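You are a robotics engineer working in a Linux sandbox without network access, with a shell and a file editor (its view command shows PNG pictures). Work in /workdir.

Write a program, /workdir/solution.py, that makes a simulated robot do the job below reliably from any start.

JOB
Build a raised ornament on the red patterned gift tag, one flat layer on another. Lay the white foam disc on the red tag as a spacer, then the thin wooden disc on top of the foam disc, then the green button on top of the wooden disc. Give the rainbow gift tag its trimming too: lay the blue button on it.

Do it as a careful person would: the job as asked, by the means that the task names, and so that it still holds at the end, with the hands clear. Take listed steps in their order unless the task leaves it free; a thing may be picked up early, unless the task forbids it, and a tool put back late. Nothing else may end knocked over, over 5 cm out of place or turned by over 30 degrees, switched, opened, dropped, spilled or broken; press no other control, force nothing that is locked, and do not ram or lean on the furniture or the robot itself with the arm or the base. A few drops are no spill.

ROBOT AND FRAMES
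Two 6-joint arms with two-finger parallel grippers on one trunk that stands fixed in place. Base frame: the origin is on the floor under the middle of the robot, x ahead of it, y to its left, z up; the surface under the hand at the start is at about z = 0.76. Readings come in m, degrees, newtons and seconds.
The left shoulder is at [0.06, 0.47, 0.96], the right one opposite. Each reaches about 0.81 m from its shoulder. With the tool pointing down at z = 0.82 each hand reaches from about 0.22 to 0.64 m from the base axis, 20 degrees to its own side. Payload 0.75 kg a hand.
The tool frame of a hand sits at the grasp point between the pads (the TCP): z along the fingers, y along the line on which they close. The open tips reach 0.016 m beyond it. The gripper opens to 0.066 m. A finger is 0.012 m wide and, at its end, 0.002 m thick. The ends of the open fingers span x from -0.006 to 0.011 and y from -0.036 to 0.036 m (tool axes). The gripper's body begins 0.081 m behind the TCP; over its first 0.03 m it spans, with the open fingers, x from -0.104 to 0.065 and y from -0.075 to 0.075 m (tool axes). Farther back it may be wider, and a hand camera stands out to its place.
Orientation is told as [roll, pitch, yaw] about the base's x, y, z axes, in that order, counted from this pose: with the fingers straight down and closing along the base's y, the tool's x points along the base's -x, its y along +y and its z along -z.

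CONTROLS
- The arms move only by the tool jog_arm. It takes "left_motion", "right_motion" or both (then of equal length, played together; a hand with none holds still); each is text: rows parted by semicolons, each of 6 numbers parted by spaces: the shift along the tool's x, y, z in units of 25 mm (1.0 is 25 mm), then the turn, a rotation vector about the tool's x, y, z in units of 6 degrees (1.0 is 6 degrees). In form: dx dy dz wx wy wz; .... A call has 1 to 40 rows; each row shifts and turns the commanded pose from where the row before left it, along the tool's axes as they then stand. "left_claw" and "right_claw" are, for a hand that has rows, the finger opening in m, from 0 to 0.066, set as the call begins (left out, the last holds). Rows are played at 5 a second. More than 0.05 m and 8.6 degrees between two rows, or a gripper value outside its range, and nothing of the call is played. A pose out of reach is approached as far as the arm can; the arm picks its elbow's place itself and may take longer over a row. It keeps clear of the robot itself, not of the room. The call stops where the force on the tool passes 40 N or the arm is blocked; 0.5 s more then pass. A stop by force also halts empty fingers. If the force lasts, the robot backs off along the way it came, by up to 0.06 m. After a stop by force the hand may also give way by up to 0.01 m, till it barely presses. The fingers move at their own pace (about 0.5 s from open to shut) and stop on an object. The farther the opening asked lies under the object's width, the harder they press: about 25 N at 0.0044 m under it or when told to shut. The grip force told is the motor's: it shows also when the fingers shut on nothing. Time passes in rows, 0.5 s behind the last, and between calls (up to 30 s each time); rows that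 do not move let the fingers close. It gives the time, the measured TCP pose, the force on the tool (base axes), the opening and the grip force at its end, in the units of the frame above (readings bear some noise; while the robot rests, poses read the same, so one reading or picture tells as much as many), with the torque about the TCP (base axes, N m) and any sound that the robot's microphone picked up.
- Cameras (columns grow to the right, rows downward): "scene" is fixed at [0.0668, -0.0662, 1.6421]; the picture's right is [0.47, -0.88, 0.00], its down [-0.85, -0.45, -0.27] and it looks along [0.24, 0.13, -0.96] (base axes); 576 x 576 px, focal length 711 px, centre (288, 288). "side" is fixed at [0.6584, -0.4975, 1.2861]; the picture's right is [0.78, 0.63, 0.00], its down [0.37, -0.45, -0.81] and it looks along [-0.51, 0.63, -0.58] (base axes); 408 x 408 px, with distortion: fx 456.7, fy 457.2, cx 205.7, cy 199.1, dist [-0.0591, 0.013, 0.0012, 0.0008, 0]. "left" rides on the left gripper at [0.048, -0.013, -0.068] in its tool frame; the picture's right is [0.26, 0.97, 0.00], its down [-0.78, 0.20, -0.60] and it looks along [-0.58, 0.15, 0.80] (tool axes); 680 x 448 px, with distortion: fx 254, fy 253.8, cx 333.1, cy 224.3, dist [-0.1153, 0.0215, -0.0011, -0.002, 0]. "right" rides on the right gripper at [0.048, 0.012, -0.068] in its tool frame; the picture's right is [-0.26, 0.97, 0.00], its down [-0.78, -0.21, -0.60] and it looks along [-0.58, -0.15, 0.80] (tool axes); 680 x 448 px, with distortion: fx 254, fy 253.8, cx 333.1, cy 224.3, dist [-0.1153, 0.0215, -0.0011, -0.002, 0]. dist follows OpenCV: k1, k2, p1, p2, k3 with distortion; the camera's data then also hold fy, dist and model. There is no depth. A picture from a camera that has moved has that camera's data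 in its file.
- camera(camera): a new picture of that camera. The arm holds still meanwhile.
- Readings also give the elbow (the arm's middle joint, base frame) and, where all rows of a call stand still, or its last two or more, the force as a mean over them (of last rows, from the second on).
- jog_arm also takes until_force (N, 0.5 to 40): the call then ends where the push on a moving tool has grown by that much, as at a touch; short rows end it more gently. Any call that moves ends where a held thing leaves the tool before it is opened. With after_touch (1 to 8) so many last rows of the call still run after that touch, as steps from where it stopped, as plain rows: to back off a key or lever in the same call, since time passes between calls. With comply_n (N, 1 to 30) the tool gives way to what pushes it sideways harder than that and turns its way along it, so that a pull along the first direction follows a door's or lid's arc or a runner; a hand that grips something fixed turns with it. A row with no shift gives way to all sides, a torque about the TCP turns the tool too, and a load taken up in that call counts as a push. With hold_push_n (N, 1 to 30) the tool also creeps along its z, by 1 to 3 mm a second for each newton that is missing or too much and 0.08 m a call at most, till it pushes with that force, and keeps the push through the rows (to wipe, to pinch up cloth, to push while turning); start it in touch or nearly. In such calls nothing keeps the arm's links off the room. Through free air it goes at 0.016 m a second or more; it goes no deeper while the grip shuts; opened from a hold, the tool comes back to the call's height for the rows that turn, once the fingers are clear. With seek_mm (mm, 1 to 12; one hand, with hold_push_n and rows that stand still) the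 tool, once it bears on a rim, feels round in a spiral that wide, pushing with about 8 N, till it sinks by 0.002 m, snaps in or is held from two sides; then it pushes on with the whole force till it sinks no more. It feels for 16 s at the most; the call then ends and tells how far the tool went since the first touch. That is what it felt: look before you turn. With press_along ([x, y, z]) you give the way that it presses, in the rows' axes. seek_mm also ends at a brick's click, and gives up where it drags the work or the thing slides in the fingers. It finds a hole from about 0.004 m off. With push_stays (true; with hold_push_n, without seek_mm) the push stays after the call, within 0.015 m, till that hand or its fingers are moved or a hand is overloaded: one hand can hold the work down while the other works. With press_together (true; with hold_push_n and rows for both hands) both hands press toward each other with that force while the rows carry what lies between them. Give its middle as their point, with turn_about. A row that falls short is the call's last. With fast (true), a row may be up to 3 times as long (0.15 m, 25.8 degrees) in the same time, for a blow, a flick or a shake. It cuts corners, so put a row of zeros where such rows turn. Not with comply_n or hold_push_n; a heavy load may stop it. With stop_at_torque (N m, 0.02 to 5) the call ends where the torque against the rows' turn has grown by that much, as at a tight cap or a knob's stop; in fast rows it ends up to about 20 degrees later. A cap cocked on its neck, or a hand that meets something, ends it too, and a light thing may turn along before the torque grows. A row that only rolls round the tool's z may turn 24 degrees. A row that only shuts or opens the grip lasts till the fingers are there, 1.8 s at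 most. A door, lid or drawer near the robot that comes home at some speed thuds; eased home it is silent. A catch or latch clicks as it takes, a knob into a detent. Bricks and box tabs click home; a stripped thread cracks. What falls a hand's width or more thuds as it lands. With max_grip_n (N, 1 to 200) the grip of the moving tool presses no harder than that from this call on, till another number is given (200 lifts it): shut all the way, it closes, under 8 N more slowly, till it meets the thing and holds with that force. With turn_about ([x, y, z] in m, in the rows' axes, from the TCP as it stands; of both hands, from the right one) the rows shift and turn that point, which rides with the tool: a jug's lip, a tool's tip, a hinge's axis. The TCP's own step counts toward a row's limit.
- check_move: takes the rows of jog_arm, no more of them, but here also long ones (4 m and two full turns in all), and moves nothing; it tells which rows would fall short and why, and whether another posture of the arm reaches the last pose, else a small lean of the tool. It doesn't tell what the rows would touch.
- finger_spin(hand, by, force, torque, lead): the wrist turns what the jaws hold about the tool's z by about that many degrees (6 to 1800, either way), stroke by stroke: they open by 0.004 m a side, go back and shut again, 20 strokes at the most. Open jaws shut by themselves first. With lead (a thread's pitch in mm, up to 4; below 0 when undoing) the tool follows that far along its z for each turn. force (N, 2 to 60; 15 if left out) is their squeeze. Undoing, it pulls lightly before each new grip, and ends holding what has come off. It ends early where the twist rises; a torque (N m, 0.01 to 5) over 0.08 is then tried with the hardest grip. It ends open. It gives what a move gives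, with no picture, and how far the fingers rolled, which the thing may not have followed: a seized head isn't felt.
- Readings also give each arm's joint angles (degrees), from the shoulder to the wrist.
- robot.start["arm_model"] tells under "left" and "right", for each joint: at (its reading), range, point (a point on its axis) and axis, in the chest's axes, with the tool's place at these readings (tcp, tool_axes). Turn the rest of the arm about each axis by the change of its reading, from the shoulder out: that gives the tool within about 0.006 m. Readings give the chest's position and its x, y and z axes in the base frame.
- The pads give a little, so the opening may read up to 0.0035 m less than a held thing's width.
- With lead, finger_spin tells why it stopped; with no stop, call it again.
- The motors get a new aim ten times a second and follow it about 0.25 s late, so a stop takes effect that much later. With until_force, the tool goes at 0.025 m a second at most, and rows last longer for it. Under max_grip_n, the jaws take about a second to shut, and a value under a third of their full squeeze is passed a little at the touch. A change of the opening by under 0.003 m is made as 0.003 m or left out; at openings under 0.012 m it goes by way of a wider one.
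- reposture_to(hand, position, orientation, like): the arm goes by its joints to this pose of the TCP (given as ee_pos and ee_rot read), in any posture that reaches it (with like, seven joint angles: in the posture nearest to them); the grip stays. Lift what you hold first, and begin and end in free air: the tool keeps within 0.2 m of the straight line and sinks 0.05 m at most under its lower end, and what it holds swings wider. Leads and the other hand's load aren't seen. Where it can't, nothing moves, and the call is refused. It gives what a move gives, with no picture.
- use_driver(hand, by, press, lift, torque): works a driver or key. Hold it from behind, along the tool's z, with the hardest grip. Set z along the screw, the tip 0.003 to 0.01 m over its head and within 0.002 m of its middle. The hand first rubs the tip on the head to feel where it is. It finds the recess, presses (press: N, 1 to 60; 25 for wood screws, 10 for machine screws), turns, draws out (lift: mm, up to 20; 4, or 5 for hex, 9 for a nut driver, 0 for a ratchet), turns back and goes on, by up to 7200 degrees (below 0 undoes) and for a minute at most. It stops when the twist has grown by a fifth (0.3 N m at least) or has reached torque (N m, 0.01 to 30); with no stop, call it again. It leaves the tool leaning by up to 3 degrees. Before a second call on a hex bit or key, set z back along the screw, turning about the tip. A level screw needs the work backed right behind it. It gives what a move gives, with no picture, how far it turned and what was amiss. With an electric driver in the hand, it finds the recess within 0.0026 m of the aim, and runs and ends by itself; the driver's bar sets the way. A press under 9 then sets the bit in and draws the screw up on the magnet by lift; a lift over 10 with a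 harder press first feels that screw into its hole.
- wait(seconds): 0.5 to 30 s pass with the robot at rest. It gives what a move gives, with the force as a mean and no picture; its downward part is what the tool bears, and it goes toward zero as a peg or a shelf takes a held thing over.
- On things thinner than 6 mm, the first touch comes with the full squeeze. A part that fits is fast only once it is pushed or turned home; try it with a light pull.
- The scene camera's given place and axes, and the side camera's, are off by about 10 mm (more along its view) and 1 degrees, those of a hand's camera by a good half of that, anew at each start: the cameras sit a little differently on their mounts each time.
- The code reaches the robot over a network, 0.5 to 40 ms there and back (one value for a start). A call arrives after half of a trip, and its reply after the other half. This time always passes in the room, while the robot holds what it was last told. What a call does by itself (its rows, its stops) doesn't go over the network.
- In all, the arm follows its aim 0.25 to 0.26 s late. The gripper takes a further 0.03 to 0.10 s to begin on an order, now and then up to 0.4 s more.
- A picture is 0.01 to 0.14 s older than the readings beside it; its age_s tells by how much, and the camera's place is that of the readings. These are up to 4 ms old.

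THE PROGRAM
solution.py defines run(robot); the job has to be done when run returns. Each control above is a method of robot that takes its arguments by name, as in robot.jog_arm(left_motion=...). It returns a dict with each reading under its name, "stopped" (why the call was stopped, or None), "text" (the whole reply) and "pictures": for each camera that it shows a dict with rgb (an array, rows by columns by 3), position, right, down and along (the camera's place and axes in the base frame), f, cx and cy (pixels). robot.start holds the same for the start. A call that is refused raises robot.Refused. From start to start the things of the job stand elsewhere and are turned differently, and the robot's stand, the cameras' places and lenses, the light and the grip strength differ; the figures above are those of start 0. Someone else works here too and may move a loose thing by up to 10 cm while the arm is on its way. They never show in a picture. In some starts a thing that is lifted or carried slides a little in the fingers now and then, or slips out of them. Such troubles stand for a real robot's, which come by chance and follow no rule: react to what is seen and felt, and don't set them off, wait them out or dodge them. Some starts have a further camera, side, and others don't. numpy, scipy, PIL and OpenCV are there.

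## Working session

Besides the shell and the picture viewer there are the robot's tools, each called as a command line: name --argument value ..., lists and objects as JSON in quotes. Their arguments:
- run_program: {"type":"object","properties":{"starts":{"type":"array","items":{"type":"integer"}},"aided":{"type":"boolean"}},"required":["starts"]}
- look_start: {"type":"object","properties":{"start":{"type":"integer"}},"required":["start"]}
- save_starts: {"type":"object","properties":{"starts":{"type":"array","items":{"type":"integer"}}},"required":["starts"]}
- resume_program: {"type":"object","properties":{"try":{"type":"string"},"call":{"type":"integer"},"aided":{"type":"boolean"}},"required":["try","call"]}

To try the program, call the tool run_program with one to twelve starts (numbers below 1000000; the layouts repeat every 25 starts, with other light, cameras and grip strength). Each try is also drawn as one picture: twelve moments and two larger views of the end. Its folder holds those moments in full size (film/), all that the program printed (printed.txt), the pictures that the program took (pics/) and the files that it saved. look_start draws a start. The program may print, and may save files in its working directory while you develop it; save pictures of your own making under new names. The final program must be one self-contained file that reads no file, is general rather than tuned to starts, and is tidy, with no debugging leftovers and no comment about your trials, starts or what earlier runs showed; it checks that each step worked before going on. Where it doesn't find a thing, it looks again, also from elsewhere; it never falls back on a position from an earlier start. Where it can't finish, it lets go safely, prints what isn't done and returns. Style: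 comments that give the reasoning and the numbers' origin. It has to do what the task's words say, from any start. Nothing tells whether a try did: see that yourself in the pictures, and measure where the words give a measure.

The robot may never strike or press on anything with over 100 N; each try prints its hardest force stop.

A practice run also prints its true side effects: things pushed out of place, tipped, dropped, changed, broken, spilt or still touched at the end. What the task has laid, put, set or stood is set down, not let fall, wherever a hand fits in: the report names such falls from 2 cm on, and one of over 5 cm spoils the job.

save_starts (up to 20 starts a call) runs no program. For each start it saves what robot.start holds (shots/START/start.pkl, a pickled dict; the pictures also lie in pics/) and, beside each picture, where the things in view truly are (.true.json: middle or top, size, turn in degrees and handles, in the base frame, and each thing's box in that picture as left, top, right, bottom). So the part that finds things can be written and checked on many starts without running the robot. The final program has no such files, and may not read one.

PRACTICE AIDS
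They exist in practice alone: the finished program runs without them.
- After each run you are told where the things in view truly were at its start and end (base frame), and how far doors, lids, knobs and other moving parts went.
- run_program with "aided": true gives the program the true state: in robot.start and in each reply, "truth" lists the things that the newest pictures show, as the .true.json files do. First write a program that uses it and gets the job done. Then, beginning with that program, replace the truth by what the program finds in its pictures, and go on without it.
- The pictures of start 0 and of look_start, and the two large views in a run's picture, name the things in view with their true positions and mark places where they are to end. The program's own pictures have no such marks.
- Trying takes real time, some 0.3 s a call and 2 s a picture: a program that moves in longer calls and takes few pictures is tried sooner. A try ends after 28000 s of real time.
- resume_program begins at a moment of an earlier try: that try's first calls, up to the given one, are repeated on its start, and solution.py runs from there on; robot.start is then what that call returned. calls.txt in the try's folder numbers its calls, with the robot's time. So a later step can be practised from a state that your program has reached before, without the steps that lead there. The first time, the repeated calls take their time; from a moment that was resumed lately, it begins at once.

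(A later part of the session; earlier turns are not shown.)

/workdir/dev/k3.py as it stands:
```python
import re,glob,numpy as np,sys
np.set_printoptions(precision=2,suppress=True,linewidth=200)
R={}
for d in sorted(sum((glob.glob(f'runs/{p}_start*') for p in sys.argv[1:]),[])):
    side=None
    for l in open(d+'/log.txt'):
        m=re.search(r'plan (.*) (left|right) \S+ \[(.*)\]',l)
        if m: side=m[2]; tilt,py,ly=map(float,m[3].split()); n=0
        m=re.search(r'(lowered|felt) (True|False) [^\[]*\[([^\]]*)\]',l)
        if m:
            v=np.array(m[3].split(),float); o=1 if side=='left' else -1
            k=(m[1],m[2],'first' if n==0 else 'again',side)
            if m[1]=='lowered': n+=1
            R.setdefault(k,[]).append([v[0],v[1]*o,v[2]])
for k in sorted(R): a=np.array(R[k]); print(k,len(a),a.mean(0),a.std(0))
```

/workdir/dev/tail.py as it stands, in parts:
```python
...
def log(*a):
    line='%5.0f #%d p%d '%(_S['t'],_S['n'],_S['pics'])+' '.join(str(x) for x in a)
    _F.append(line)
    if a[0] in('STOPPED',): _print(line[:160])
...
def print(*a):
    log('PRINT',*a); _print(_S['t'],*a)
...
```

```bash
cd /workdir; cat src/p3_arm.py
```

```text
# ---------------------------------------------------------------- an arm

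JOINTS = [0, 1, 3, 4, 5, 6]         # the readings list a seventh joint, which is fixed
# Friction holds each joint about this far behind its command, whichever way it moves (shoulder to wrist).
FRICTION = np.radians([0.22, 1.1, 0.4, 0.28, 0.42, 0.25])
# The last stretch to an exact pose: wider than the friction's play, and with the signs of a move downward.
RUN_UP = np.radians([0.9, 3.2, 1.5, 1.2, -2.0, 0.9])
MOST_SAG = np.radians(2.5)                                  # a centimetre at the tool is about 1 degree at a joint
CREEP = np.array([-0.8, 0, 0]) * MM                         # how far the tool creeps on after that, as it sinks
ROW_SHIFT, ROW_TURN = 25 * MM, np.radians(6)                # the units of jog_arm
WRIST = 0.2                         # from the TCP back to where the wrist's axes meet
LIMB = 0.303                        # the length of the upper arm, and of the forearm, in arm_model
REACH = 0.59                        # from the shoulder to the wrist, with the elbow still bent by 26 degrees
LEAST_BEND = np.radians(20)         # with the wrist straighter, its two rolling joints swing wide on a small move


class Trouble(Exception):
    """A step can't go on as it was planned."""


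def pointing(yaw, tilt=0.0):
    """Tool axes with the fingers leaning by tilt toward the direction yaw, and closing level across it."""
    return Rotation.from_euler("ZY", [yaw, -tilt]).as_matrix() @ STRAIGHT_DOWN


def between(start, goal, parts):
    change = difference(goal, start)
    return [nudged(start, change * part) for part in parts]


class Arm:
    """Moves one arm to where it is truly wanted, in spite of its friction and of the offset of its readings."""

    def __init__(self, robot, side):
        self.robot, self.side = robot, side
        self.outward = 1 if side == "left" else -1
        model, chest = robot.start["arm_model"][side], np.array(robot.start["chest position"])
        self.zero = np.radians(model["at"])[JOINTS]
        self.axes = np.array(model["axis"])[JOINTS]
        self.axes /= np.linalg.norm(self.axes, axis=1, keepdims=True)
        self.pivots = np.array(model["point"])[JOINTS] + chest
        self.shoulder = self.pivots[1]
        self.home = pose_of(np.array(model["tcp"]) + chest, square_axes(np.array(model["tool_axes"]).T))
        self.note(robot.start)
        self.command = self.reading
        self.offset = np.zeros(6)           # from the read pose to the true one
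        self.sag = np.zeros(6)              # command less reading at which the joints are slack
        self.mount = None                   # the camera's pose in the tool frame
        self.disc = None                    # the disc in the fingers
        self.held = None                    # the middle of its foot in the tool frame

    @property
    def tool(self):
        return nudged(self.reading, self.offset)

    @property
    def slack(self):
        """The command that asks for no move."""
        return self.forward(self.angles + self.sag)[0]

    def holds(self):
        """The pads and the foam give, so the opening reads somewhat under the held disc's width."""
        return self.disc.radius < self.gap < 2 * self.disc.radius + MM

    def note(self, reply):
        def told(name):
            return np.array(reply[f"{self.side}_{name}"], float)

        self.reading = pose_of(told("ee_pos"),
                               Rotation.from_euler("xyz", told("ee_rot"), degrees=True).as_matrix() @ STRAIGHT_DOWN)
        self.angles = self.solve(self.reading, np.radians(told("joint angles"))[JOINTS])
        self.gap, self.force = float(told("finger_gap")), told("wrist_force")

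    def forward(self, angles):
        """The tool's pose at these joint angles, and how it changes with each."""
        chain, axes, pivots = np.eye(4), [], []
        for axis, pivot, turn in zip(self.axes, self.pivots, angles - self.zero):
            axes.append(chain[:3, :3] @ axis)
            pivots.append(apply(chain, pivot))
            rotation = cv2.Rodrigues(axis * turn)[0]
            chain = chain @ pose_of(pivot - rotation @ pivot, rotation)
        pose = chain @ self.home
        return pose, np.c_[np.cross(axes, pose[:3, 3] - pivots), axes].T

    def solve(self, pose, angles):
        for _ in range(15):
            now, slopes = self.forward(angles)
            change = np.linalg.solve(slopes.T @ slopes + 1e-5 * np.eye(6), slopes.T @ difference(pose, now))
            angles = angles + np.clip(change, -0.3, 0.3)
            angles[2] = max(angles[2], np.radians(15))      # the elbow is never put straight
            if abs(change).max() < 1e-5:
                break
        return angles

    def posture(self, pose):
        """How far from the shoulder the wrist is when the tool has this pose, and by what angle it is bent."""
        pose = nudged(pose, -self.offset)
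        line = apply(pose, [0, 0, -WRIST]) - self.shoulder
        stretch = np.linalg.norm(line)
        dip = np.arccos(min(stretch / (2 * LIMB), 1)) - np.arcsin(line[2] / stretch)    # the elbow points up
        forearm = np.cos(dip) * heading(np.arctan2(line[1], line[0])) - np.sin(dip) * UP
        return stretch, np.arccos(np.clip(forearm @ pose[:3, 2], -1, 1))

    def play(self, poses, claw=None, **options):
        """Leads the commanded pose through the poses, within jog_arm's limits for a row and for a call."""
        rows = []
        for pose in poses:
            change = difference(pose, self.command)
            count = int(max(np.linalg.norm(change[:3]) / 0.045, np.linalg.norm(change[3:]) / np.radians(8))) + 1
            for part in between(self.command, pose, np.arange(1, count + 1) / count):
                row = difference(part, self.command).reshape(2, 3) @ self.command[:3, :3] / [[ROW_SHIFT], [ROW_TURN]]
                rows.append(" ".join(f"{value:.5f}" for value in row.ravel()))
                self.command = part
        if claw is not None:
            options[f"{self.side}_claw"] = claw
        for first in range(0, len(rows), 40):
            reply = self.robot.jog_arm(**{f"{self.side}_motion": ";".join(rows[first:first + 40])}, **options)
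            self.note(reply)
            if reply["stopped"]:
                self.command = self.reading
                raise Trouble(reply["stopped"])

    def aim(self, aims, **options):
        self.play([self.forward(angles + self.sag)[0] for angles in aims], **options)

    def check_near(self, goal):
        """Friction and sag explain a miss of up to some 15 mm and 3 degrees; beyond twice that, something is wrong."""
        log('near', show(difference(self.reading, goal)), np.degrees(self.sag).round(1))
        if (abs(difference(self.reading, goal)) > spread(30 * MM, 6)).any():
            self.sag = np.zeros(6)
            raise Trouble(f"the {self.side} arm is far off its pose")

    def travel(self, goal, pace=30 * MM, **options):
        """A straight move, good to a few millimetres: each joint is commanded ahead by its friction."""
        goal = nudged(goal, -self.offset)
        change = difference(goal, self.reading)
        size = max(np.linalg.norm(change[:3]) / pace, np.linalg.norm(change[3:]) / np.radians(7))
        parts = np.linspace(0, 1, int(1.5 * size) + 3)[1:]
        aims, angles = [], self.angles
        for pose in between(self.reading, goal, parts ** 2 * (3 - 2 * parts)):      # eased at both ends
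            before, angles = angles, self.solve(pose, angles)
            aims.append(angles + FRICTION * np.tanh((angles - before) / np.radians(0.03)))
        self.aim(aims + [aims[-1], angles], **options)
        self.check_near(goal)

    def rise_to(self, height):
        """Straight up. What a try falls short by, the next one aims too high by."""
        aim = pose_of(np.r_[self.tool[:2, 3], height], self.tool[:3, :3])
        for _ in range(3):
            if self.tool[2, 3] > height - 3 * MM:
                break
            self.travel(aim)
            aim = shifted(aim, (height - self.tool[2, 3]) * UP)

    def arrive(self, goal):
        """Gets to the goal within a millimetre. Friction repeats if every joint comes the same way each time, so
        the miss of one short run-up is made good in the next."""
        goal = nudged(shifted(goal, -CREEP), -self.offset)
        angles = self.solve(goal, self.angles)
        for tolerance in np.linspace(0.6, 2.4, 10):
            self.aim([angles + np.sign(RUN_UP) * FRICTION - RUN_UP * part for part in (1, 1, 0.6, 0.3, 0.1, 0)])
            self.check_near(goal)
            self.sag = np.clip(self.sag + 0.7 * (angles - self.angles), -MOST_SAG, MOST_SAG)
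            miss = difference(self.reading, goal)
            roll = miss[3:] @ goal[:3, 0]       # it would set one fingertip higher than the other
            if max(np.hypot(*miss[:2]) / MM, abs(miss[2]) / (3 * MM), abs(roll) / np.radians(0.6)) < tolerance:
                return
        raise Trouble(f"the {self.side} arm doesn't settle at its pose")

    def sink(self, depth):
        self.play([shifted(self.command, -depth * UP)])

    def feel_down(self, height, beyond):
        """Goes on from arrive() to a touch that is expected with the TCP at that height, but no farther than beyond
        it; tells whether the touch came.

        On the way the force reads the friction, steady to 1 N, and a touch adds about 2.5 N for each millimetre.
        """
        forces = [self.force[2]]
        if self.tool[2, 3] > height + 5 * MM:
            self.sink(self.tool[2, 3] - height - 3.5 * MM)
        heights = [self.tool[2, 3]]
        while heights[-1] > height - beyond:
            forces.append(self.force[2])
            self.sink(1.1 * MM)
            heights.append(self.tool[2, 3])
            pushes = self.force[2] - np.median(forces) > 2.5 and heights[-2] - heights[-1] < 0.6 * MM
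            if pushes or (len(heights) > 4 and heights[-5] - heights[-1] < 0.8 * MM):
                return True
        # With the command left ahead, the tool would creep on; halfway back, it is in the middle of the friction's play.
        self.play(between(self.command, self.slack, [0.55]))
        return False

    def ease_off(self):
        """Takes the push off: the command rises in steps through the friction's play, till the tool creeps clear."""
        slack, height = self.slack, self.tool[2, 3]
        for lift in np.array([-4, -1, 1.5, 4]) * MM:
            self.play([shifted(slack, lift * UP)] * 4)
            if self.tool[2, 3] > height + 0.25 * MM:
                break

    def set_fingers(self, opening, force=200):
        """Under 8 N the fingers close slowly, so more rows are waited then."""
        self.play([self.command] * (6 if force < 8 else 2), claw=opening, max_grip_n=force)
```

```bash
cd /workdir; cat src/p4_job.py
```

```text
# ---------------------------------------------------------------- the job

CLEAR = TABLE + 0.10                # TCP height at which an empty hand travels
MARGIN = 5 * MM                     # between each open finger and the disc that it is to take
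CENTRED = 5 * MM                    # a disc this near to the middle of the one below counts as on top of it
ALIKE = 0.3                         # a picture that is placed right matches the map by 0.4 to 0.8
# Places (x, y outward, yaw) from which a hand's camera sees its fingers against the light table, and the things.
STATIONS = ((0.33, 0.26, -1.0), (0.28, 0.33, -0.5), (0.42, 0.22, -1.9), (0.33, 0.08, -0.7))
ROUNDS = 14                         # the four steps, and ten more tries among them
AWKWARD = 6                         # the cost of a grip that leans by 28 degrees, or has no room for a finger
Grip = namedtuple("Grip", "cost arm tilt pick_yaw lay_yaw")


def grip_pose(place, yaw, tilt):
    """The tool's pose on a disc at that place: the fingertips' lowest corner is level with the disc's foot.

    The more the fingers lean, the nearer to that corner the disc must be, or the tips' edge would pass over it.
    """
    axes = pointing(yaw, tilt)
    lead = np.interp(tilt, np.radians([0, 15, 30]), [4.9, 2.7, 1.5]) * MM
    return pose_of(place - lead * heading(yaw) - axes @ [TIP_NEAR, 0, TIP_Z], axes)


def on_pile(foot):
    return foot[2] > TABLE + 5 * MM         # higher than on a tag or on the mat


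def cylinder(disc, foot):
    rim = np.c_[circle(16) * disc.radius, np.zeros(16)] + foot
    return np.r_[rim, rim + disc.height * UP]


class Job:
    def __init__(self, robot):
        self.robot = robot
        self.arms = [Arm(robot, side) for side in ("left", "right")]
        self.map = None
        self.stations = itertools.cycle(STATIONS)
        self.calibrated = False
        self.places = {}                    # the middle of each found thing's foot
        self.turns = {}                     # the direction of each found tag's cut end
        self.touches = []                   # by how much the table was felt higher than it was seen, at each pick
        self.laid = set()                   # the discs that were set down, and seen, where they belong
        self.decoys = {disc: [] for disc in DISCS}      # places where a close look didn't bear out the disc

    # ---- seeing

    def picture(self, camera):
        return self.robot.camera(camera=camera)["pictures"][camera]

    def scene_view(self):
        view = View(self.picture("scene"))
        view.pose = self.map.view.pose
        return view

    @staticmethod
    def hand_view(arm, picture, tool, gap):
        view = View(picture)
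        view.pose = tool @ arm.mount
        cover_fingers(view, tool, gap)
        return view

    def calibrate(self):
        """Finds each hand camera's place on its hand, each arm's offset and the scene camera's true pose.

        Three pictures a hand, at three heights and openings: the known rise between them gives the map its scale.
        """
        x, y, yaw = next(self.stations)
        for arm in self.arms:
            arm.offset = np.zeros(6)
            self.park(arm)
        self.map = TableMap(View(self.picture("scene")))
        told = self.map.view.pose
        views, takes = [], []

        def doubts(poses):
            parts, last_arm, last_offset = [difference(poses[-1], told) / spread(15 * MM, 1.2)], None, None
            for pose, (arm, reading) in zip(poses, takes):
                offset = difference(pose @ np.linalg.inv(arm.mount), reading)
                parts.append((offset - last_offset) / spread(MM, 0.5) if arm is last_arm else offset / spread(8 * MM, 4))
                last_arm, last_offset = arm, offset
            return np.concatenate(parts)

        for arm in self.arms:
            shots = []
            for height, opening in ((0.17, OPEN), (0.12, 0.048), (0.07, 0.03)):
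                goal = pose_of([x, y * arm.outward, TABLE + height], pointing(yaw * arm.outward))
                arm.travel(goal, claw=opening)
                shots.append((self.picture(arm.side), arm.reading, arm.gap))
            self.park(arm)
            nominal = np.linalg.inv(shots[0][1]) @ told_pose(shots[0][0])
            arm.mount, share = fit_mount([(picture, gap) for picture, _, gap in shots], nominal)
            for picture, reading, gap in shots:
                views.append(self.hand_view(arm, picture, nudged(reading, arm.offset), gap))
                takes.append((arm, reading))
                if picture is shots[0][0]:
                    self.map.search(views[-1], reading)
                likeness = self.map.place(views, doubts)
                arm.offset = difference(views[-1].pose @ np.linalg.inv(arm.mount), reading)
            log('cal', arm.side, round(share, 2), np.round(likeness, 2), show(difference(arm.mount, nominal)), show(arm.offset), show(difference(self.map.view.pose, told)))
            if share < 0.6 or min(likeness) < ALIKE:
                raise Trouble(f"the {arm.side} camera's pictures don't fit the fingers or the table")
        self.calibrated = True

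    def look(self, arm):
        """A picture from the hand, placed on the map, which also brings the arm's offset up to date."""
        view = self.hand_view(arm, self.picture(arm.side), arm.tool, arm.gap)
        expected, scene, to_tool = view.pose, self.map.view.pose, np.linalg.inv(arm.mount)

        def doubts(poses):
            return np.r_[difference(poses[0] @ to_tool, arm.tool) / spread(6 * MM, 2),
                         difference(poses[1], scene) / spread(1e-3 * MM, 1e-4)]

        likeness = self.map.place([view], doubts)[0]
        if likeness < ALIKE + 0.1:          # the offset may have changed by too much for small corrections
            first, view.pose = (likeness, view.pose), expected
            self.map.search(view, arm.tool)
            likeness, view.pose = max(first, (self.map.place([view], doubts)[0], view.pose), key=lambda fit: fit[0])
            log('searched', round(first[0], 2))
        if likeness > ALIKE:
            arm.offset = difference(view.pose @ to_tool, arm.reading)
        else:
            view.pose = expected
        log('look', arm.side, round(likeness, 2), show(arm.offset))
        return view

    def sightings(self, disc, last, views):
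        """Places where a disc may be, with score and view: where it was, then under another disc, then anywhere."""
        for view in views if last is not None else ():
            yield *find_disc(view, disc, around(last, 5 * MM), last[2]), view
        for rider, base in BASES.items():
            if base is disc and rider in self.places:
                above = self.places[rider]
                # Only in the pile: on the bare table, the wood round a button would pass for the wooden disc.
                if self.level_at(above, disc) > TABLE or (last is not None and apart(above, last) < disc.radius):
                    for view in views:
                        yield *fit_disc(view, disc, np.r_[above[:2], max(above[2] - disc.height, TABLE)], 0.01), view
        finds = [(*find_disc(view, disc, DISC_AREA, avoid=self.decoys[disc]), view) for view in views]
        yield max(finds, key=lambda find: find[1])

    def locate(self, thing, views):
        """Looks for a thing in the views and notes its place; tells whether it is found."""
        last = self.places.pop(thing, None)
        if thing in TAGS:
            place, turn, score = find_tag(views, thing, None if last is None else (last, self.turns[thing]))
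            log('locate', thing.name, place, np.degrees(turn), round(score, 2))
            if score > 0.3:
                self.places[thing], self.turns[thing] = place, turn
            return score > 0.3
        for place, score, view in self.sightings(thing, last, views):
            log('sight', thing.name, place, round(score, 2))
            if score > 0.4:
                stayed = last is not None and apart(place, last) < 3 * MM       # then the close look was more exact
                self.places[thing] = last if stayed else place
                self.settle(thing, view)
                return True
        return False

    def settle(self, disc, view):
        """Moves a disc's place along the view's line of sight to the height of what it lies on."""
        ray = view.pose[:3, 3] - self.places[disc]
        self.places[disc] = self.places[disc] + ray / ray[2] * (self.level_at(self.places[disc], disc) - self.places[disc][2])

    def measure(self, disc, view, reach=3 * MM):
        """Refines a disc's place from a close view, in which others may hide it in part; tells whether it is there."""
        for other in DISCS:
            if other is not disc and other in self.places:
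                if self.places[other][2] > self.places[disc][2] + disc.height / 2:
                    view = view.without(cylinder(other, self.places[other]))
        place, score = fit_disc(view, disc, self.places[disc], reach)
        log('measure', disc.name, place, ((place - self.places[disc]) / MM).round(1), round(score, 2))
        if score > 0.35:
            self.places[disc] = place
        return score > 0.35

    def survey(self):
        """With both hands out of the way, finds all things anew and checks that what was laid still lies right."""
        for arm in self.arms:
            self.park(arm)
        self.map.view = self.scene_view()
        for thing in TAGS + DISCS[::-1]:    # from the top down, as a disc is sought under the one that goes on it
            self.locate(thing, [self.map.view])
        for disc, base in BASES.items():
            if disc in self.places:
                self.settle(disc, self.map.view)
            if not self.rests_on(disc, base):
                self.laid.discard(disc)

    def look_around(self, thing):
        """Looks for a thing that the scene camera doesn't show from three places with each hand."""
        for arm in self.arms:
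            views = []
            for x, y, yaw in STATIONS[1:]:
                arm.travel(pose_of([x, y * arm.outward, TABLE + 0.15], pointing(yaw * arm.outward)))
                views.append(self.look(arm))
            self.park(arm)
            if self.locate(thing, views + [self.scene_view()]):
                return
        if thing in DISCS:
            self.decoys[thing].clear()
        raise Trouble(f"the {thing.name} isn't found")

    # ---- what lies where

    def outside(self, thing, points):
        """How far outside a thing's outline the points lie, seen from above."""
        offsets = np.asarray(points)[..., :2] - self.places[thing][:2]
        if thing in TAGS:
            return beyond_tag(thing, self.turns[thing], offsets)
        return np.linalg.norm(offsets, axis=-1) - thing.radius

    def top(self, thing):
        return self.places[thing][2] + thing.height

    def level_at(self, place, disc):
        """The height at which the disc rests at that place: on the table, on a tag or on a disc laid before it."""
        earlier = [thing for thing in TAGS + DISCS[:DISCS.index(disc)] if thing in self.places]
        return max([TABLE] + [self.top(thing) for thing in earlier if self.outside(thing, place) < 0])

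    def riders(self, thing):
        """The discs that lie on a thing, directly or not."""
        return [disc for disc in DISCS if disc in self.places and thing in self.places
                and self.places[disc][2] > self.places[thing][2] + thing.height / 2
                and self.outside(thing, self.places[disc]) < 0]

    def shift_pile(self, disc, place):
        shift = place - self.places[disc]
        for member in [disc] + self.riders(disc):
            self.places[member] = self.places[member] + shift

    def rests_on(self, disc, base):
        if disc not in self.places or base not in self.places:
            return False
        if base in TAGS:
            return self.outside(base, self.places[disc]) < -disc.radius - 8 * MM       # well within its edges
        return apart(self.places[disc], self.places[base]) < CENTRED

    def spot_on(self, base, disc):
        """The middle of the base's top; on a tag, the nearest place along it that no stray disc is in the way of."""
        middle = self.places[base] + base.height * UP
        if base in TAGS:
            strays = [other for other in DISCS if other in self.places and other not in self.laid | {disc}]
            for shift in (0, 10, -10, 20, -20, 28, -28):
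                spot = middle + shift * MM * heading(self.turns[base])
                if all(self.outside(other, spot) > disc.radius + 2 * MM for other in strays):
                    return spot
        return middle

    # ---- planning

    def best_yaw(self, arm, disc, place, tilt):
        """The cost and the direction of the best grip on a disc at that place; the cost is endless if out of reach."""
        straight = np.arctan2(*(place - arm.shoulder)[1::-1])
        # The ground that the fingers sweep (across and along their closing), with their flare up to the foam's height.
        sweep = np.array([(x * MM, side * (disc.radius + y * MM))
                          for x in (-8, -4, 0, 4, 8) for y in (0, 3, 6, 9) for side in (-1, 1)])
        best = (np.inf, straight)
        for yaw in straight + np.radians(np.arange(-90, 91, 7.5)):
            stretch, bend = arm.posture(shifted(grip_pose(place, yaw, tilt), 0.03 * UP))
            if stretch > REACH or bend < LEAST_BEND:
                continue
            closing = heading(yaw + np.pi / 2)
            cost = 0.6 * abs(yaw - straight) + max(0.0, stretch - 0.565) / 0.025    # a stretched arm is less exact
            for other in self.places.keys() - {disc}:
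                if self.outside(other, place) < 0:
                    if other in DISCS:      # one finger would meet an off-centre disc of the pile first, and push it off
                        cost += max(0.0, abs((place - self.places[other]) @ closing) / (2 * MM) - 1.5)
                elif self.top(other) > place[2] + 0.2 * MM:
                    lack = max(0.0, 1 - self.outside(other, place + sweep @ [heading(yaw), closing]).min() / (4 * MM))
                    cost += 0.3 * min(lack, 4) if other is RED else 4 * lack ** 2       # RED is thin enough to stand on
            best = min(best, (cost, yaw))
        return best

    def plan(self, disc, start, end):
        """The best arm and lean for a move. Far places need a lean, and a disc must be laid with the one it had."""
        grips = []
        for arm in self.arms:
            for tilt in np.radians(np.arange(0, 29, 4)):
                (first, pick_yaw), (second, lay_yaw) = (self.best_yaw(arm, disc, place, tilt) for place in (start, end))
                grips.append(Grip(first + second + np.degrees(tilt) / 10 + (tilt / 0.35) ** 4, arm, tilt, pick_yaw, lay_yaw))
        return min(grips, key=lambda grip: grip.cost)

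    def relay(self, disc, end, direct):
        """A free place in the middle over which two moves cost less than the direct one, with the first's grip."""
        spots = grid((0.27, 0.46, -0.09, 0.091), 0.03, TABLE).reshape(-1, 3).astype(float)
        room = np.min([self.outside(other, spots) for other in self.places], axis=0)
        best = (direct.cost, end, direct)
        for spot in spots[np.argsort(np.linalg.norm(spots[:, :2] - (0.3, 0), axis=1) + (room < disc.radius + 0.01))[:4]]:
            first, second = self.plan(disc, self.places[disc], spot), self.plan(disc, spot, end)
            if first.cost + second.cost + 2 < best[0]:
                best = (first.cost + second.cost + 2, spot, first)
        return best[1:]

    # ---- acting

    def park(self, arm):
        """Takes a hand up and to its own side, out of the scene camera's sight of the things."""
        place = np.array([0.36, 0.43 * arm.outward, TABLE + 0.19])
        if np.linalg.norm(arm.tool[:3, 3] - place) > 0.03:
            arm.rise_to(CLEAR)
            arm.travel(pose_of(place, pointing(0)), claw=OPEN)

    @staticmethod
    def check_hold(arm):
        if not arm.holds():
            raise Trouble(f"the {arm.disc.name} isn't in the fingers")

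    def pick(self, disc, grip):
        arm = grip.arm

        def pose(height):
            # An error in the map's scale puts the fingertips too far along the line of sight; earlier touches tell it.
            grasp = grip_pose(self.places[disc], grip.pick_yaw, grip.tilt)
            sight = grasp[:3, :3] @ (arm.mount[:3, 3] - [TIP_NEAR, 0, TIP_Z])
            return shifted(grasp, height * UP + sight / sight[2] * np.median(self.touches or [0]))

        arm.travel(pose(CLEAR - TABLE - TIP_Z))
        arm.travel(pose(0.04), claw=2 * (disc.radius + MARGIN))
        view = self.look(arm)
        place, score = find_disc(view, disc, around(self.places[disc], 0.012), self.places[disc][2])
        log('close', disc.name, round(score, 2))
        if score > 0.4:
            self.places[disc] = place
        if not ((score > 0.4 or self.riders(disc)) and self.measure(disc, view)):
            self.decoys[disc].append(self.places.pop(disc))
            raise Trouble(f"the {disc.name} isn't where it was seen")
        for _ in range(3):
            arm.arrive(pose(disc.height + 6 * MM))
            if not self.measure(disc, self.look(arm)):
                raise Trouble(f"the {disc.name} has moved")
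            if apart(arm.tool[:3, 3] + CREEP, pose(0)[:3, 3]) < 1.2 * MM:
                break
        # On the pile the fingers stop halfway down the disc, or they would take the one below along.
        foot = self.places[disc]
        felt = arm.feel_down(pose(0)[2, 3], -disc.height / 2 if on_pile(foot) else 6 * MM)
        early = arm.tool[2, 3] - pose(0)[2, 3]
        log('felt', felt, round(early / MM, 2), show(difference(arm.tool, pose(0))), 'bias', round(np.median(self.touches or [0]) / MM, 2))
        if early > disc.height + MM:
            raise Trouble(f"the fingers came down on something beside the {disc.name}")
        if felt and not on_pile(foot):
            self.touches.append(np.clip(early + np.median(self.touches or [0]), -2 * MM, 2 * MM))
            foot = foot + (early - np.clip(early, -MM, MM)) * UP        # beyond the scatter: it lies on the mat
        if disc is FOAM:
            arm.ease_off()                  # its gentle grip couldn't push the fingertips over the table
        arm.set_fingers(0, disc.grip)
        arm.disc, arm.held = disc, apply(np.linalg.inv(arm.tool), foot) * (1, 0, 1)     # the fingers have centred it
        log('grip', arm.gap, show(difference(arm.tool, pose(0))), (arm.held / MM).round(1))
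        self.check_hold(arm)
        if disc is not FOAM:
            arm.ease_off()

    def carry(self, arm, end, axes):
        """Takes the held disc over to above end, only 14 mm above what is in the way, so that a slip does no harm."""
        start = apply(arm.tool, arm.held)
        way = np.linspace(start, end, 30)
        tops = [self.top(other) for other in self.places
                if other not in [arm.disc] + self.riders(arm.disc) and self.outside(other, way).min() < 0.04]
        height = max(tops + [end[2], self.level_at(start, arm.disc)]) + 14 * MM
        arm.rise_to(arm.tool[2, 3] + height - start[2])
        self.check_hold(arm)
        arm.travel(pose_of(np.r_[end[:2], height] - axes @ arm.held, axes), pace=20 * MM)

    def watch_held(self, arm):
        """A look from the hand, which shows whether the held disc has slid. The foam is too far out of round for it."""
        self.check_hold(arm)
        view = self.look(arm)
        self.shift_pile(arm.disc, apply(arm.tool, arm.held))
        if arm.disc is not FOAM and self.measure(arm.disc, view, 5 * MM):
            arm.held = apply(np.linalg.inv(arm.tool), self.places[arm.disc])
            log('held', (arm.held / MM).round(1))
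        return view

    def bring(self, base, end, grip):
        """Carries the held disc to its base, and after it if that has been moved; gives the base, spot and axes."""
        arm, disc, yaw = grip.arm, grip.arm.disc, grip.lay_yaw
        origin = self.places[disc]
        for _ in range(4):
            self.carry(arm, end, pointing(yaw, grip.tilt))
            view = self.watch_held(arm)
            if base is None:
                return base, end, pointing(yaw, grip.tilt)
            if base in DISCS and self.measure(base, view, 5 * MM):
                return base, self.spot_on(base, disc), pointing(yaw, grip.tilt)
            found = self.locate(base, [view.without(cylinder(disc, self.places[disc])), self.scene_view()])
            if found and base in TAGS and apart(self.spot_on(base, disc), end) < 4 * MM:
                return base, end, pointing(yaw, grip.tilt)
            ready = found and (base in TAGS or self.rests_on(base, BASES[base]))
            cost, yaw = self.best_yaw(arm, disc, self.spot_on(base, disc), grip.tilt) if ready else (np.inf, 0)
            if cost > AWKWARD:
                # The base is gone, off its own place or out of this grip's reach: the disc goes back for a new plan.
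                base, end, yaw = None, origin, grip.pick_yaw
            else:
                end = self.spot_on(base, disc)
        raise Trouble(f"the place for the {disc.name} isn't seen clearly")

    def lower(self, arm, end, axes):
        """Lowers the held disc onto end. The foam would give before a touch is felt and be dragged along, so over
        the pile the disc stops at the height seen, within a millimetre of it."""
        goal = pose_of(end - axes @ arm.held, axes)
        arm.arrive(shifted(goal, 6 * MM * UP))
        self.check_hold(arm)
        felt = arm.feel_down(goal[2, 3], -1.4 * MM if on_pile(end) else 6 * MM)
        log('lowered', felt, show(difference(arm.tool, goal)))
        if felt:
            arm.ease_off()

    def lay(self, base, end, grip):
        """Sets the held disc down on the base, or without one at end, and checks how it lies."""
        arm, disc = grip.arm, grip.arm.disc
        base, end, axes = self.bring(base, end, grip)
        self.lower(arm, end, axes)
        aim = end
        for tolerance in (1.6 * MM, 2 * MM, 2.4 * MM) if base in DISCS else ():
            self.watch_held(arm)
            log('off', ((self.places[disc] - end) / MM).round(1))
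            if apart(self.places[disc], end) < tolerance:
                break
            aim = aim + 0.5 * np.clip(end - self.places[disc], -2 * MM, 2 * MM) * (1, 1, 0)     # half of it is chance
            arm.rise_to(arm.tool[2, 3] + 8 * MM)
            self.lower(arm, aim, axes)
        self.let_go(arm)
        view = self.look(arm)
        pile = [other for other in DISCS[::-1] if other is disc or disc in self.riders(other)]
        if all([self.measure(member, view, 5 * MM) for member in pile]) and self.rests_on(disc, BASES[disc]):
            self.laid.add(disc)
            log('LAID', disc.name, ((self.places[disc] - self.places[BASES[disc]]) / MM).round(1))

    def let_go(self, arm):
        """Opens wide enough for the foam to spring back, or to clear the whole pile, and rises."""
        disc, foot = arm.disc, apply(arm.tool, arm.held)
        if arm.holds():
            self.shift_pile(disc, np.r_[foot[:2], self.level_at(foot, disc)])
        arm.disc = None
        arm.set_fingers(2 * ((FOAM if on_pile(foot) else disc).radius + MARGIN))
        arm.rise_to(arm.tool[2, 3] + 0.03)

    def free_hands(self):
        """After a failed move: what is still in the fingers is set down where it is."""
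        for arm in self.arms:
            if arm.disc:
                try:
                    if arm.gap > 2 * MM:                    # shut on nothing, the fingers read under 1 mm
                        foot = apply(arm.tool, arm.held)
                        self.lower(arm, np.r_[foot[:2], self.level_at(foot, arm.disc)], arm.tool[:3, :3])
                finally:
                    self.let_go(arm)

    def do(self, disc, base):
        for thing in (disc, base):
            if thing not in self.places:
                self.look_around(thing)
        end = self.spot_on(base, disc)
        grip = self.plan(disc, self.places[disc], end)
        if grip.cost > AWKWARD:
            spot, grip = self.relay(disc, end, grip)
            if spot is not end:
                base, end = None, spot
        log('plan', disc.name, grip.arm.side, round(grip.cost, 1), np.degrees(grip[2:]), base and base.name)
        if grip.cost == np.inf:
            raise Trouble(f"the {disc.name} or its place is out of reach")
        self.pick(disc, grip)
        self.lay(base, end, grip)

    def undone(self):
        return [(disc, base) for disc, base in BASES.items() if disc not in self.laid]


def run(robot):
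    job = Job(robot)
    for left in range(ROUNDS, -1, -1):
        try:
            job.free_hands()
            if not job.calibrated:
                job.calibrate()
            job.survey()
            if not job.undone() or not left:
                break
            job.do(*job.undone()[0])
        except (Trouble, robot.Refused) as trouble:
            print(f"A move failed: {trouble}.")
    for disc, base in job.undone():
        print(f"Not done: the {disc.name} doesn't lie on the {base.name}.")
```

```bash
cd /workdir; ls runs/017_start0/ runs/017_start0/pics | head -80; sed -n 200,330p runs/017_start0/log.txt | grep -v " near "; cat dev/tail.py; cat dev/faults.py; cat dev/build.sh
```

```text
runs/017_start0/:
calls.txt
film
film.png
log.pkl
log.txt
pics
printed.txt
solution.py

runs/017_start0/pics:
000_left.json
000_left.png
000_right.json
000_right.png
000_scene.json
000_scene.png
000_side.json
000_side.png
004_scene.json
004_scene.png
006_left.json
006_left.png
009_left.json
009_left.png
011_left.json
011_left.png
017_right.json
017_right.png
019_right.json
019_right.png
021_right.json
021_right.png
025_scene.json
025_scene.png
029_left.json
029_left.png
033_left.json
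033_left.png
036_left.json
036_left.png
046_left.json
046_left.png
047_scene.json
047_scene.png
049_left.json
049_left.png
050_scene.json
050_scene.png
066_left.json
066_left.png
072_scene.json
072_scene.png
076_left.json
076_left.png
080_scene.json
080_scene.png
082_left.json
082_left.png
085_left.json
085_left.png
087_left.json
087_left.png
090_scene.json
090_scene.png
093_left.json
093_left.png
098_scene.json
098_scene.png
100_left.json
100_left.png
103_left.json
103_left.png
105_left.json
105_left.png
108_scene.json
108_scene.png
111_right.json
111_right.png
116_right.json
  303 #131 p45 sight blue button [0.456 0.102 0.76 ] 0.99
  303 #131 p45 sight green button [ 0.441 -0.176  0.76 ] 0.98
  303 #131 p45 sight wooden disc [0.631 0.225 0.76 ] 0.28
  303 #131 p45 sight white foam disc [ 0.2959 -0.075   0.7604] 1.0
  308 #133 p46 look left 0.56 [-1.6  4.7  0.6  0.9  3.5 -2.8]
  313 #135 p47 look left 0.63 [-1.1  4.8  0.7  1.1  3.3 -2.8]
  318 #137 p48 look left 0.64 [ 2.2  7.6  1.4  2.1  3.  -2.8]
  324 #139 p49 sight wooden disc [0.671 0.226 0.76 ] 0.4
  328 #141 p50 look right 0.65 [-0.9 -5.7  0.7 -0.5  0.1 -3. ]
  333 #143 p51 look right 0.58 [-1.5 -4.1  1.  -0.7  0.1 -3. ]
  338 #145 p52 look right 0.62 [-0.6 -3.9  0.1 -0.7 -0.1 -3.1]
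  344 #147 p53 sight wooden disc [ 0.646 -0.231  0.76 ] 0.38
  344 #147 p53 PRINT A move failed: the wooden disc isn't found.
  344 #148 p54 locate red gift tag [ 0.29  -0.084  0.76 ] 285.0 0.95
  344 #148 p54 locate rainbow gift tag [0.32  0.182 0.76 ] 50.0 1.06
  344 #148 p54 sight blue button [0.456 0.102 0.76 ] 0.99
  344 #148 p54 sight green button [ 0.441 -0.175  0.76 ] 0.98
  344 #148 p54 sight wooden disc [0.371 0.042 0.76 ] 0.75
  344 #148 p54 sight white foam disc [ 0.2959 -0.075   0.7604] 1.0
  344 #148 p54 plan wooden disc left 0.9 [  8.     -53.9814 -66.5822] white foam disc
  355 #151 p55 look left 0.67 [ 3.   7.2 -0.6  2.4  2.5 -2.6]
  355 #151 p55 close wooden disc 0.84
  355 #151 p55 measure wooden disc [0.372  0.0427 0.76  ] [ 0.  -0.3  0. ] 0.63
  359 #154 p56 look left 0.55 [ 2.4  6.7 -0.5  2.5  2.2 -2.5]
  359 #154 p56 measure wooden disc [0.3715 0.042  0.76  ] [-0.5 -0.8  0. ] 0.57
  364 #160 p56 felt True -1.8 [-0.3  0.2 -1.8  0.2 -0.2 -0.1] bias 2.0
  365 #161 p56 grip 0.0238 [-1.   0.4 -0.9  0.2 -0.2 -0.1] [ 4.2  0.  17.7]
  372 #166 p57    TRUE wood (0.301, -0.069, 0.784) 1 89.0
  372 #166 p57 look left 0.57 [ 4.   7.4 -0.1  2.7  2.  -2.8]
  372 #166 p57 measure wooden disc [ 0.2984 -0.0725  0.7812] [ 0.2 -0.3  0. ] 0.79
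  372 #166 p57 held [ 3.8  0.1 17.8]
  372 #166 p57 measure white foam disc [ 0.2966 -0.0745  0.7604] [0.7 0.5 0. ] 0.9
  380 #172 p57 lowered False [ 0.7  0.7  1.   0.  -0.  -0.2]
  380 #173 p58    TRUE wood (0.3, -0.071, 0.771) 0 89.0
  380 #173 p58 look left 0.56 [ 4.2  7.2 -0.3  2.8  1.9 -2.7]
  380 #173 p58 measure wooden disc [ 0.2975 -0.0739  0.7682] [0. 0. 0.] 0.77
  380 #173 p58 held [ 3.8  0.1 17.8]
  380 #173 p58 off [0.9 0.6 0.8]
  385 #177 p59    TRUE wood (0.3, -0.07, 0.769) 0 89.0
  385 #177 p59 look left 0.57 [ 4.1  7.3 -0.   2.8  2.  -2.7]
  385 #177 p59 measure wooden disc [ 0.2975 -0.0729  0.7674] [0. 1. 0.] 0.78
  385 #177 p59 measure white foam disc [ 0.2966 -0.0742  0.7604] [0.  0.3 0. ] 0.9
  385 #177 p59 LAID wooden disc [0.9 1.4 7. ]
  395 #181 p60 locate red gift tag [ 0.29  -0.084  0.76 ] 285.0 0.95
  395 #181 p60 locate rainbow gift tag [0.32  0.182 0.76 ] 50.0 1.06
  395 #181 p60 sight blue button [0.456 0.102 0.76 ] 0.99
  395 #181 p60 sight green button [ 0.441 -0.175  0.76 ] 0.98
  395 #181 p60 sight wooden disc [ 0.2985 -0.0739  0.7674] 0.97
  395 #181 p60 sight white foam disc None 0.0
  395 #181 p60 sight white foam disc [ 0.2965 -0.0744  0.7604] 0.72
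  395 #181 p60 FAULT tilt green button
  395 #181 p60 plan green button right 0.0 [32.     60.1579 81.6103] wooden disc
  403 #184 p61 look right 0.62 [-2.  -2.3  0.1  0.5  1.8 -2.2]
  403 #184 p61 close green button 0.99
  403 #184 p61 measure green button [ 0.4413 -0.176   0.76  ] [0.2 1.  0. ] 0.85
  407 #187 p62 look right 0.44 [-2.1 -1.9  0.6  0.3  1.4 -2.1]
  407 #187 p62 measure green button [ 0.4415 -0.1755  0.76  ] [0.2 0.5 0. ] 0.85
  412 #193 p62 felt True 0.22 [-0.7 -0.5  0.2  0.1 -0.4 -0.1] bias 1.1
  413 #194 p62 grip 0.0143 [ 0.4 -0.9 -0.2 -0.2 -0.5 -0.3] [ 6.1  0.  19.3]
  416 #196 p62 STOPPED stopped in row 3 (right hand): the held thing left the tool; the commanded pose is now the measured one
  416 #196 p62 PRINT A move failed: stopped in row 3 (right hand): the held thing left the tool; the commanded pose is now the measured one.
  425 #201 p63    TRUE green (0.454, -0.161, 0.761) 0 112.0
  425 #201 p63 locate red gift tag [ 0.29  -0.084  0.76 ] 285.0 0.95
  425 #201 p63 locate rainbow gift tag [0.32  0.182 0.76 ] 50.0 1.06
  425 #201 p63 sight blue button [0.456 0.102 0.76 ] 0.99
  425 #201 p63 sight green button None 0.0
  425 #201 p63 sight green button [ 0.452 -0.164  0.76 ] 0.99
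  425 #201 p63 sight wooden disc [ 0.2985 -0.0739  0.7674] 0.97
  425 #201 p63 sight white foam disc None 0.0
  425 #201 p63 sight white foam disc [ 0.2963 -0.0746  0.7604] 0.69
  425 #201 p63 plan green button right 0.0 [ 0.     37.978  59.1103] wooden disc
  433 #204 p64 look right 0.58 [-0.4 -4.   0.4 -0.6  0.1 -3. ]
  433 #204 p64 close green button 1.0
  433 #204 p64 measure green button [ 0.4527 -0.1643  0.76  ] [ 0.7 -0.3  0. ] 0.86
  437 #207 p65 look right 0.62 [-0.5 -3.8 -0.  -0.8  0.2 -3. ]
  437 #207 p65 measure green button [ 0.4527 -0.1643  0.76  ] [0. 0. 0.] 0.87
  441 #212 p65 felt True -0.64 [-0.  -0.3 -0.6 -0.5 -0.2 -0. ] bias 1.32
  442 #213 p65 grip 0.0146 [-1.4  1.4 -0.5 -0.2 -0.  -0. ] [ 3.6 -0.  16.5]
  453 #220 p66    TRUE green (0.302, -0.071, 0.785) 1 135.0
  453 #220 p66 look right 0.55 [-1.2 -3.6 -0.3 -0.9 -0.2 -3. ]
  453 #220 p66 measure green button [ 0.299  -0.0744  0.7839] [-0.5  0.3  0. ] 0.86
  453 #220 p66 held [ 3.6  0.6 16.5]
  453 #220 p66 measure wooden disc [ 0.2973 -0.0734  0.7674] [-0.2 -0.5  0. ] 0.72
  462 #227 p66 lowered False [-0.6 -1.4  0.6 -0.5  0.3  0.1]
  462 #228 p67    TRUE green (0.3, -0.072, 0.773) 1 134.0
  462 #228 p67 look right 0.59 [-1.2 -3.8 -0.5 -0.7 -0.2 -3. ]
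  462 #228 p67 measure green button [ 0.2971 -0.0754  0.7718] [ 0.5 -0.3  0. ] 0.81
  462 #228 p67 held [ 3.6  0.  16.5]
  462 #228 p67 off [-0.2 -2.   0.4]
  468 #234 p67 lowered False [-0.3 -0.6  1.1 -0.1  0.4  0.1]


# ======== dev tail
import pickle as _pk, time as _time
np.set_printoptions(precision=4, suppress=True, linewidth=200)
_N={"spare dauber foam":"foam","wooden disc":"wood","green button":"green","blue button":"blue","red gift tag":"red","rainbow gift tag":"rainbow"}
_S={'t':0,'n':0,'pics':0,'truth':{},'log':[]}
def show(x): return np.r_[x[:3]*1000,np.degrees(x[3:6])].round(1)
_F=[]
def log(*a):
    line='%5.0f #%d p%d '%(_S['t'],_S['n'],_S['pics'])+' '.join(str(x) for x in a)
    _F.append(line)
    if a[0] in('STOPPED',): _print(line[:160])
_print=print
def print(*a):
    log('PRINT',*a); _print(_S['t'],*a)
class _Rob:
    def __init__(s,r): s.r=r; s.start=r.start; s.Refused=r.Refused
    def __getattr__(s,k):
        f=getattr(s.r,k)
        def g(**kw):
            r=f(**kw);_S['n']+=1;_S['t']=r.get('t',_S['t'])
            if k=='camera':_S['pics']+=1
            _S['log'].append((k,kw,{a:b for a,b in r.items() if a not in('pictures','text','truth')}))
            if r.get('stopped'): log('STOPPED',r['stopped'])
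            tr=r.get('truth')
            if tr and k=='camera':
                for t in (tr if isinstance(tr,list) else tr['things']):
                    if t['name'] in _N:
                        v=(tuple(t['centre']),t.get('tilt'))
                        if _S['truth'].get(t['name'])!=v: log('   TRUE',_N[t['name']],*v,t.get('yaw'))
                        _S['truth'][t['name']]=v
            return r
        return g
_view_init=View.__init__
_views=[]
def _vi(s,p):
    _view_init(s,p);_views.append((_S['pics'],s))
View.__init__=_vi
_looks=[]
_look=Job.look
def _lk(s,arm):
    rec=dict(n=_S['pics']+1,side=arm.side,reading=arm.reading,before=arm.offset,mount=arm.mount,places={k.name:v.copy() for k,v in s.places.items()},turns={k.name:v for k,v in s.turns.items()},disc=arm.disc and arm.disc.name,held=arm.held,gap=arm.gap,scene=s.map.view.pose,mapn=[n for n,v in _views if v.picture is s.map.view.picture][0])
    v=_look(s,arm);rec['after']=arm.offset;_looks.append(rec);return v
Job.look=_lk
_run=run
def run(robot):
    t0=_time.process_time()
    try: _run(_Rob(robot))
    finally:
        _pk.dump({'log':_S['log'],'looks':_looks,'views':[(n,v.pose,{k:x for k,x in v.picture.items() if k!='rgb'},cv2.imencode('.png',v.picture['rgb'])[1],cv2.imencode('.png',v.usable)[1]) for n,v in _views]},open('log.pkl','wb'))
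        open('log.txt','w').write('\n'.join(_F)+'\n')
        _print('cpu %.0f s'%(_time.process_time()-t0))


# ======== dev faults (aided only)
_RED={0:(0.298,-0.08),1:(0.388,-0.039),2:(0.383,0.026),14:(0.376,-0.007),15:(0.38,-0.02),16:(0.25,0.02),17:(0.333,-0.112),18:(0.335,-0.14),20:(0.337,-0.095),21:(0.298,0.036),22:(0.416,-0.043),23:(0.369,-0.123),24:(0.314,-0.071)}
_done=set()
def _once(*k):
    if k in _done: return False
    _done.add(k); log('FAULT',*[getattr(x,'name',x) for x in k]); return True
def _layout(robot):
    tr=robot.start['truth']; tr=tr if isinstance(tr,list) else tr['things']
    c=[t['centre'] for t in tr if t['name']=='red gift tag']
    if not c: return None
    for k,v in _RED.items():
        if apart(v,c[0])<0.002: return k
def _drop(job,arm,at,axes):
    _carry(job,arm,at,axes)
    arm.set_fingers(2*arm.disc.radius+0.008); arm.set_fingers(0)
    raise Trouble('injected slip')
_carry=Job.carry
def _c(s,arm,end,axes):
    L=_S['L'];d=arm.disc;start=apply(arm.tool,arm.held)
    u=(start-end)*(1,1,0);u/=np.linalg.norm(u)+1e-9
    if L==14 and d is not FOAM and _once('drop',d): _drop(s,arm,{WOOD:(start+end)/2,GREEN:end+0.024*u,BLUE:start}[d],axes)
    if L==21 and d is WOOD and _once('drop',d): _drop(s,arm,end+0.017*u,axes)
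    if L==22 and d is GREEN and _once('drop',d): _drop(s,arm,end+0.015*u,axes)
    if L==23 and d is not GREEN and _once('drop',d):
        tag=RAINBOW if d is BLUE else RED
        way=np.linspace(end,start,200); e=way[np.argmin(abs(s.outside(tag,way)-0.001))]
        _drop(s,arm,np.r_[e[:2],end[2]],axes)
    if L==24 and d in(WOOD,GREEN) and _once('drop',d): _drop(s,arm,end+0.008*u,axes)
    _carry(s,arm,end,axes)
Job.carry=_c
_do=Job.do
def _d(s,disc,base):
    L=_S['L']
    if L==15 and disc is not GREEN and _once('basemoved',disc):
        sh=np.array([-0.04,-0.05,0]) if disc is not BLUE else np.array([0.03,0.06,0])
        for t in ([RED] if disc is FOAM else [RED,FOAM] if disc is WOOD else [RAINBOW]): s.places[t]=s.places[t]+sh
    if L==16 and _once('discmoved',disc): s.places[disc]=s.places[disc]+{FOAM:[0.02,-0.05,0],WOOD:[-0.02,-0.06,0],GREEN:[0.012,-0.012,0],BLUE:[0.0,0.02,0]}[disc]
    if L==17 and disc in(WOOD,BLUE) and _once('notfound',disc):
        s.places.pop(disc)
        if disc is BLUE: s.places.pop(base)
    _do(s,disc,base)
Job.do=_d
_plan=Job.plan
def _p(s,disc,start,end):
    g=_plan(s,disc,start,end)
    if _S['L'] in(0,1,2) and _once('tilt',disc):
        t=np.radians({0:32,1:28,2:32}[_S['L']]); a=g.arm
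        if _S['L']==2: t=np.radians(24)
        return g._replace(tilt=t,pick_yaw=s.best_yaw(a,disc,start,t)[1],lay_yaw=s.best_yaw(a,disc,end,t)[1])
    if _S['L']==18 and disc in(FOAM,BLUE) and _once('relay',disc): return g._replace(cost=20)
    return g
Job.plan=_p
_bring=Job.bring
def _b(s,base,end,grip):
    b,e,a=_bring(s,base,end,grip)
    if _S['L']==20 and base in DISCS and _once('offcentre',grip.arm.disc): e=e+[0.005,-0.005,0]
    return b,e,a
Job.bring=_b
_run2=run
def run(robot):
    _S['L']=_layout(robot); log('layout',_S['L'])
    _run2(robot)
cd /workdir; cat src/p0_head.py src/p1_view.py src/p2_find.py src/p3_arm.py src/p4_job.py > dev/vis.py; cat dev/vis.py dev/tail.py > solution.py; python3 -m py_compile solution.py
```

```bash
cd /workdir; python3 dev/k3.py 017; python3 - <<'E'
import re,glob,numpy as np
for f in sorted(glob.glob('runs/017_*/log.txt')):
    M=[];S=[]
    for l in open(f):
        if ' near ' in l:
            a=re.findall(r'\[([^\]]*)\]',l)
            M.append([float(x) for x in a[0].split()]);S.append([float(x) for x in a[1].split()])
    M=np.array(M);S=np.array(S)
    print(f,len(M),abs(M).max(0),abs(S).max(0))
E
```

```text
('felt', 'True', 'first', 'left') 8 [ 0.09 -0.04  0.49] [0.43 0.64 2.21]
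('felt', 'True', 'first', 'right') 15 [-0.09  0.12  0.21] [0.68 0.54 0.73]
('lowered', 'False', 'again', 'right') 3 [-0.67  1.17  0.8 ] [0.26 0.42 0.24]
('lowered', 'False', 'first', 'left') 2 [0.25 1.3  0.45] [0.45 0.6  0.55]
('lowered', 'False', 'first', 'right') 8 [-0.    0.75  0.66] [0.57 0.69 0.4 ]
('lowered', 'True', 'first', 'left') 6 [ 0.2   0.2  -0.52] [0.28 0.4  3.19]
('lowered', 'True', 'first', 'right') 4 [ 0.53  0.   -1.78] [0.04 0.48 0.61]
runs/017_start0/log.txt 128 [ 3.6  5.3 11.1  1.5  1.5  0.7] [0.2 1.2 0.9 1.6 0.6 1.1]
runs/017_start1/log.txt 77 [4.3 3.9 4.9 2.1 1.  1.1] [0.2 0.6 0.4 1.4 0.6 1.8]
runs/017_start29/log.txt 62 [2.3 2.6 7.8 0.9 0.7 0.6] [0.2 0.9 0.5 0.5 0.4 0.6]
runs/017_start30/log.txt 65 [2.6 3.2 6.  1.1 0.6 0.6] [0.3 0.6 0.7 0.4 0.6 0.6]
runs/017_start37/log.txt 67 [2.8 3.  6.  1.5 0.7 0.6] [0.3 0.7 0.5 0.5 0.6 0.6]
```

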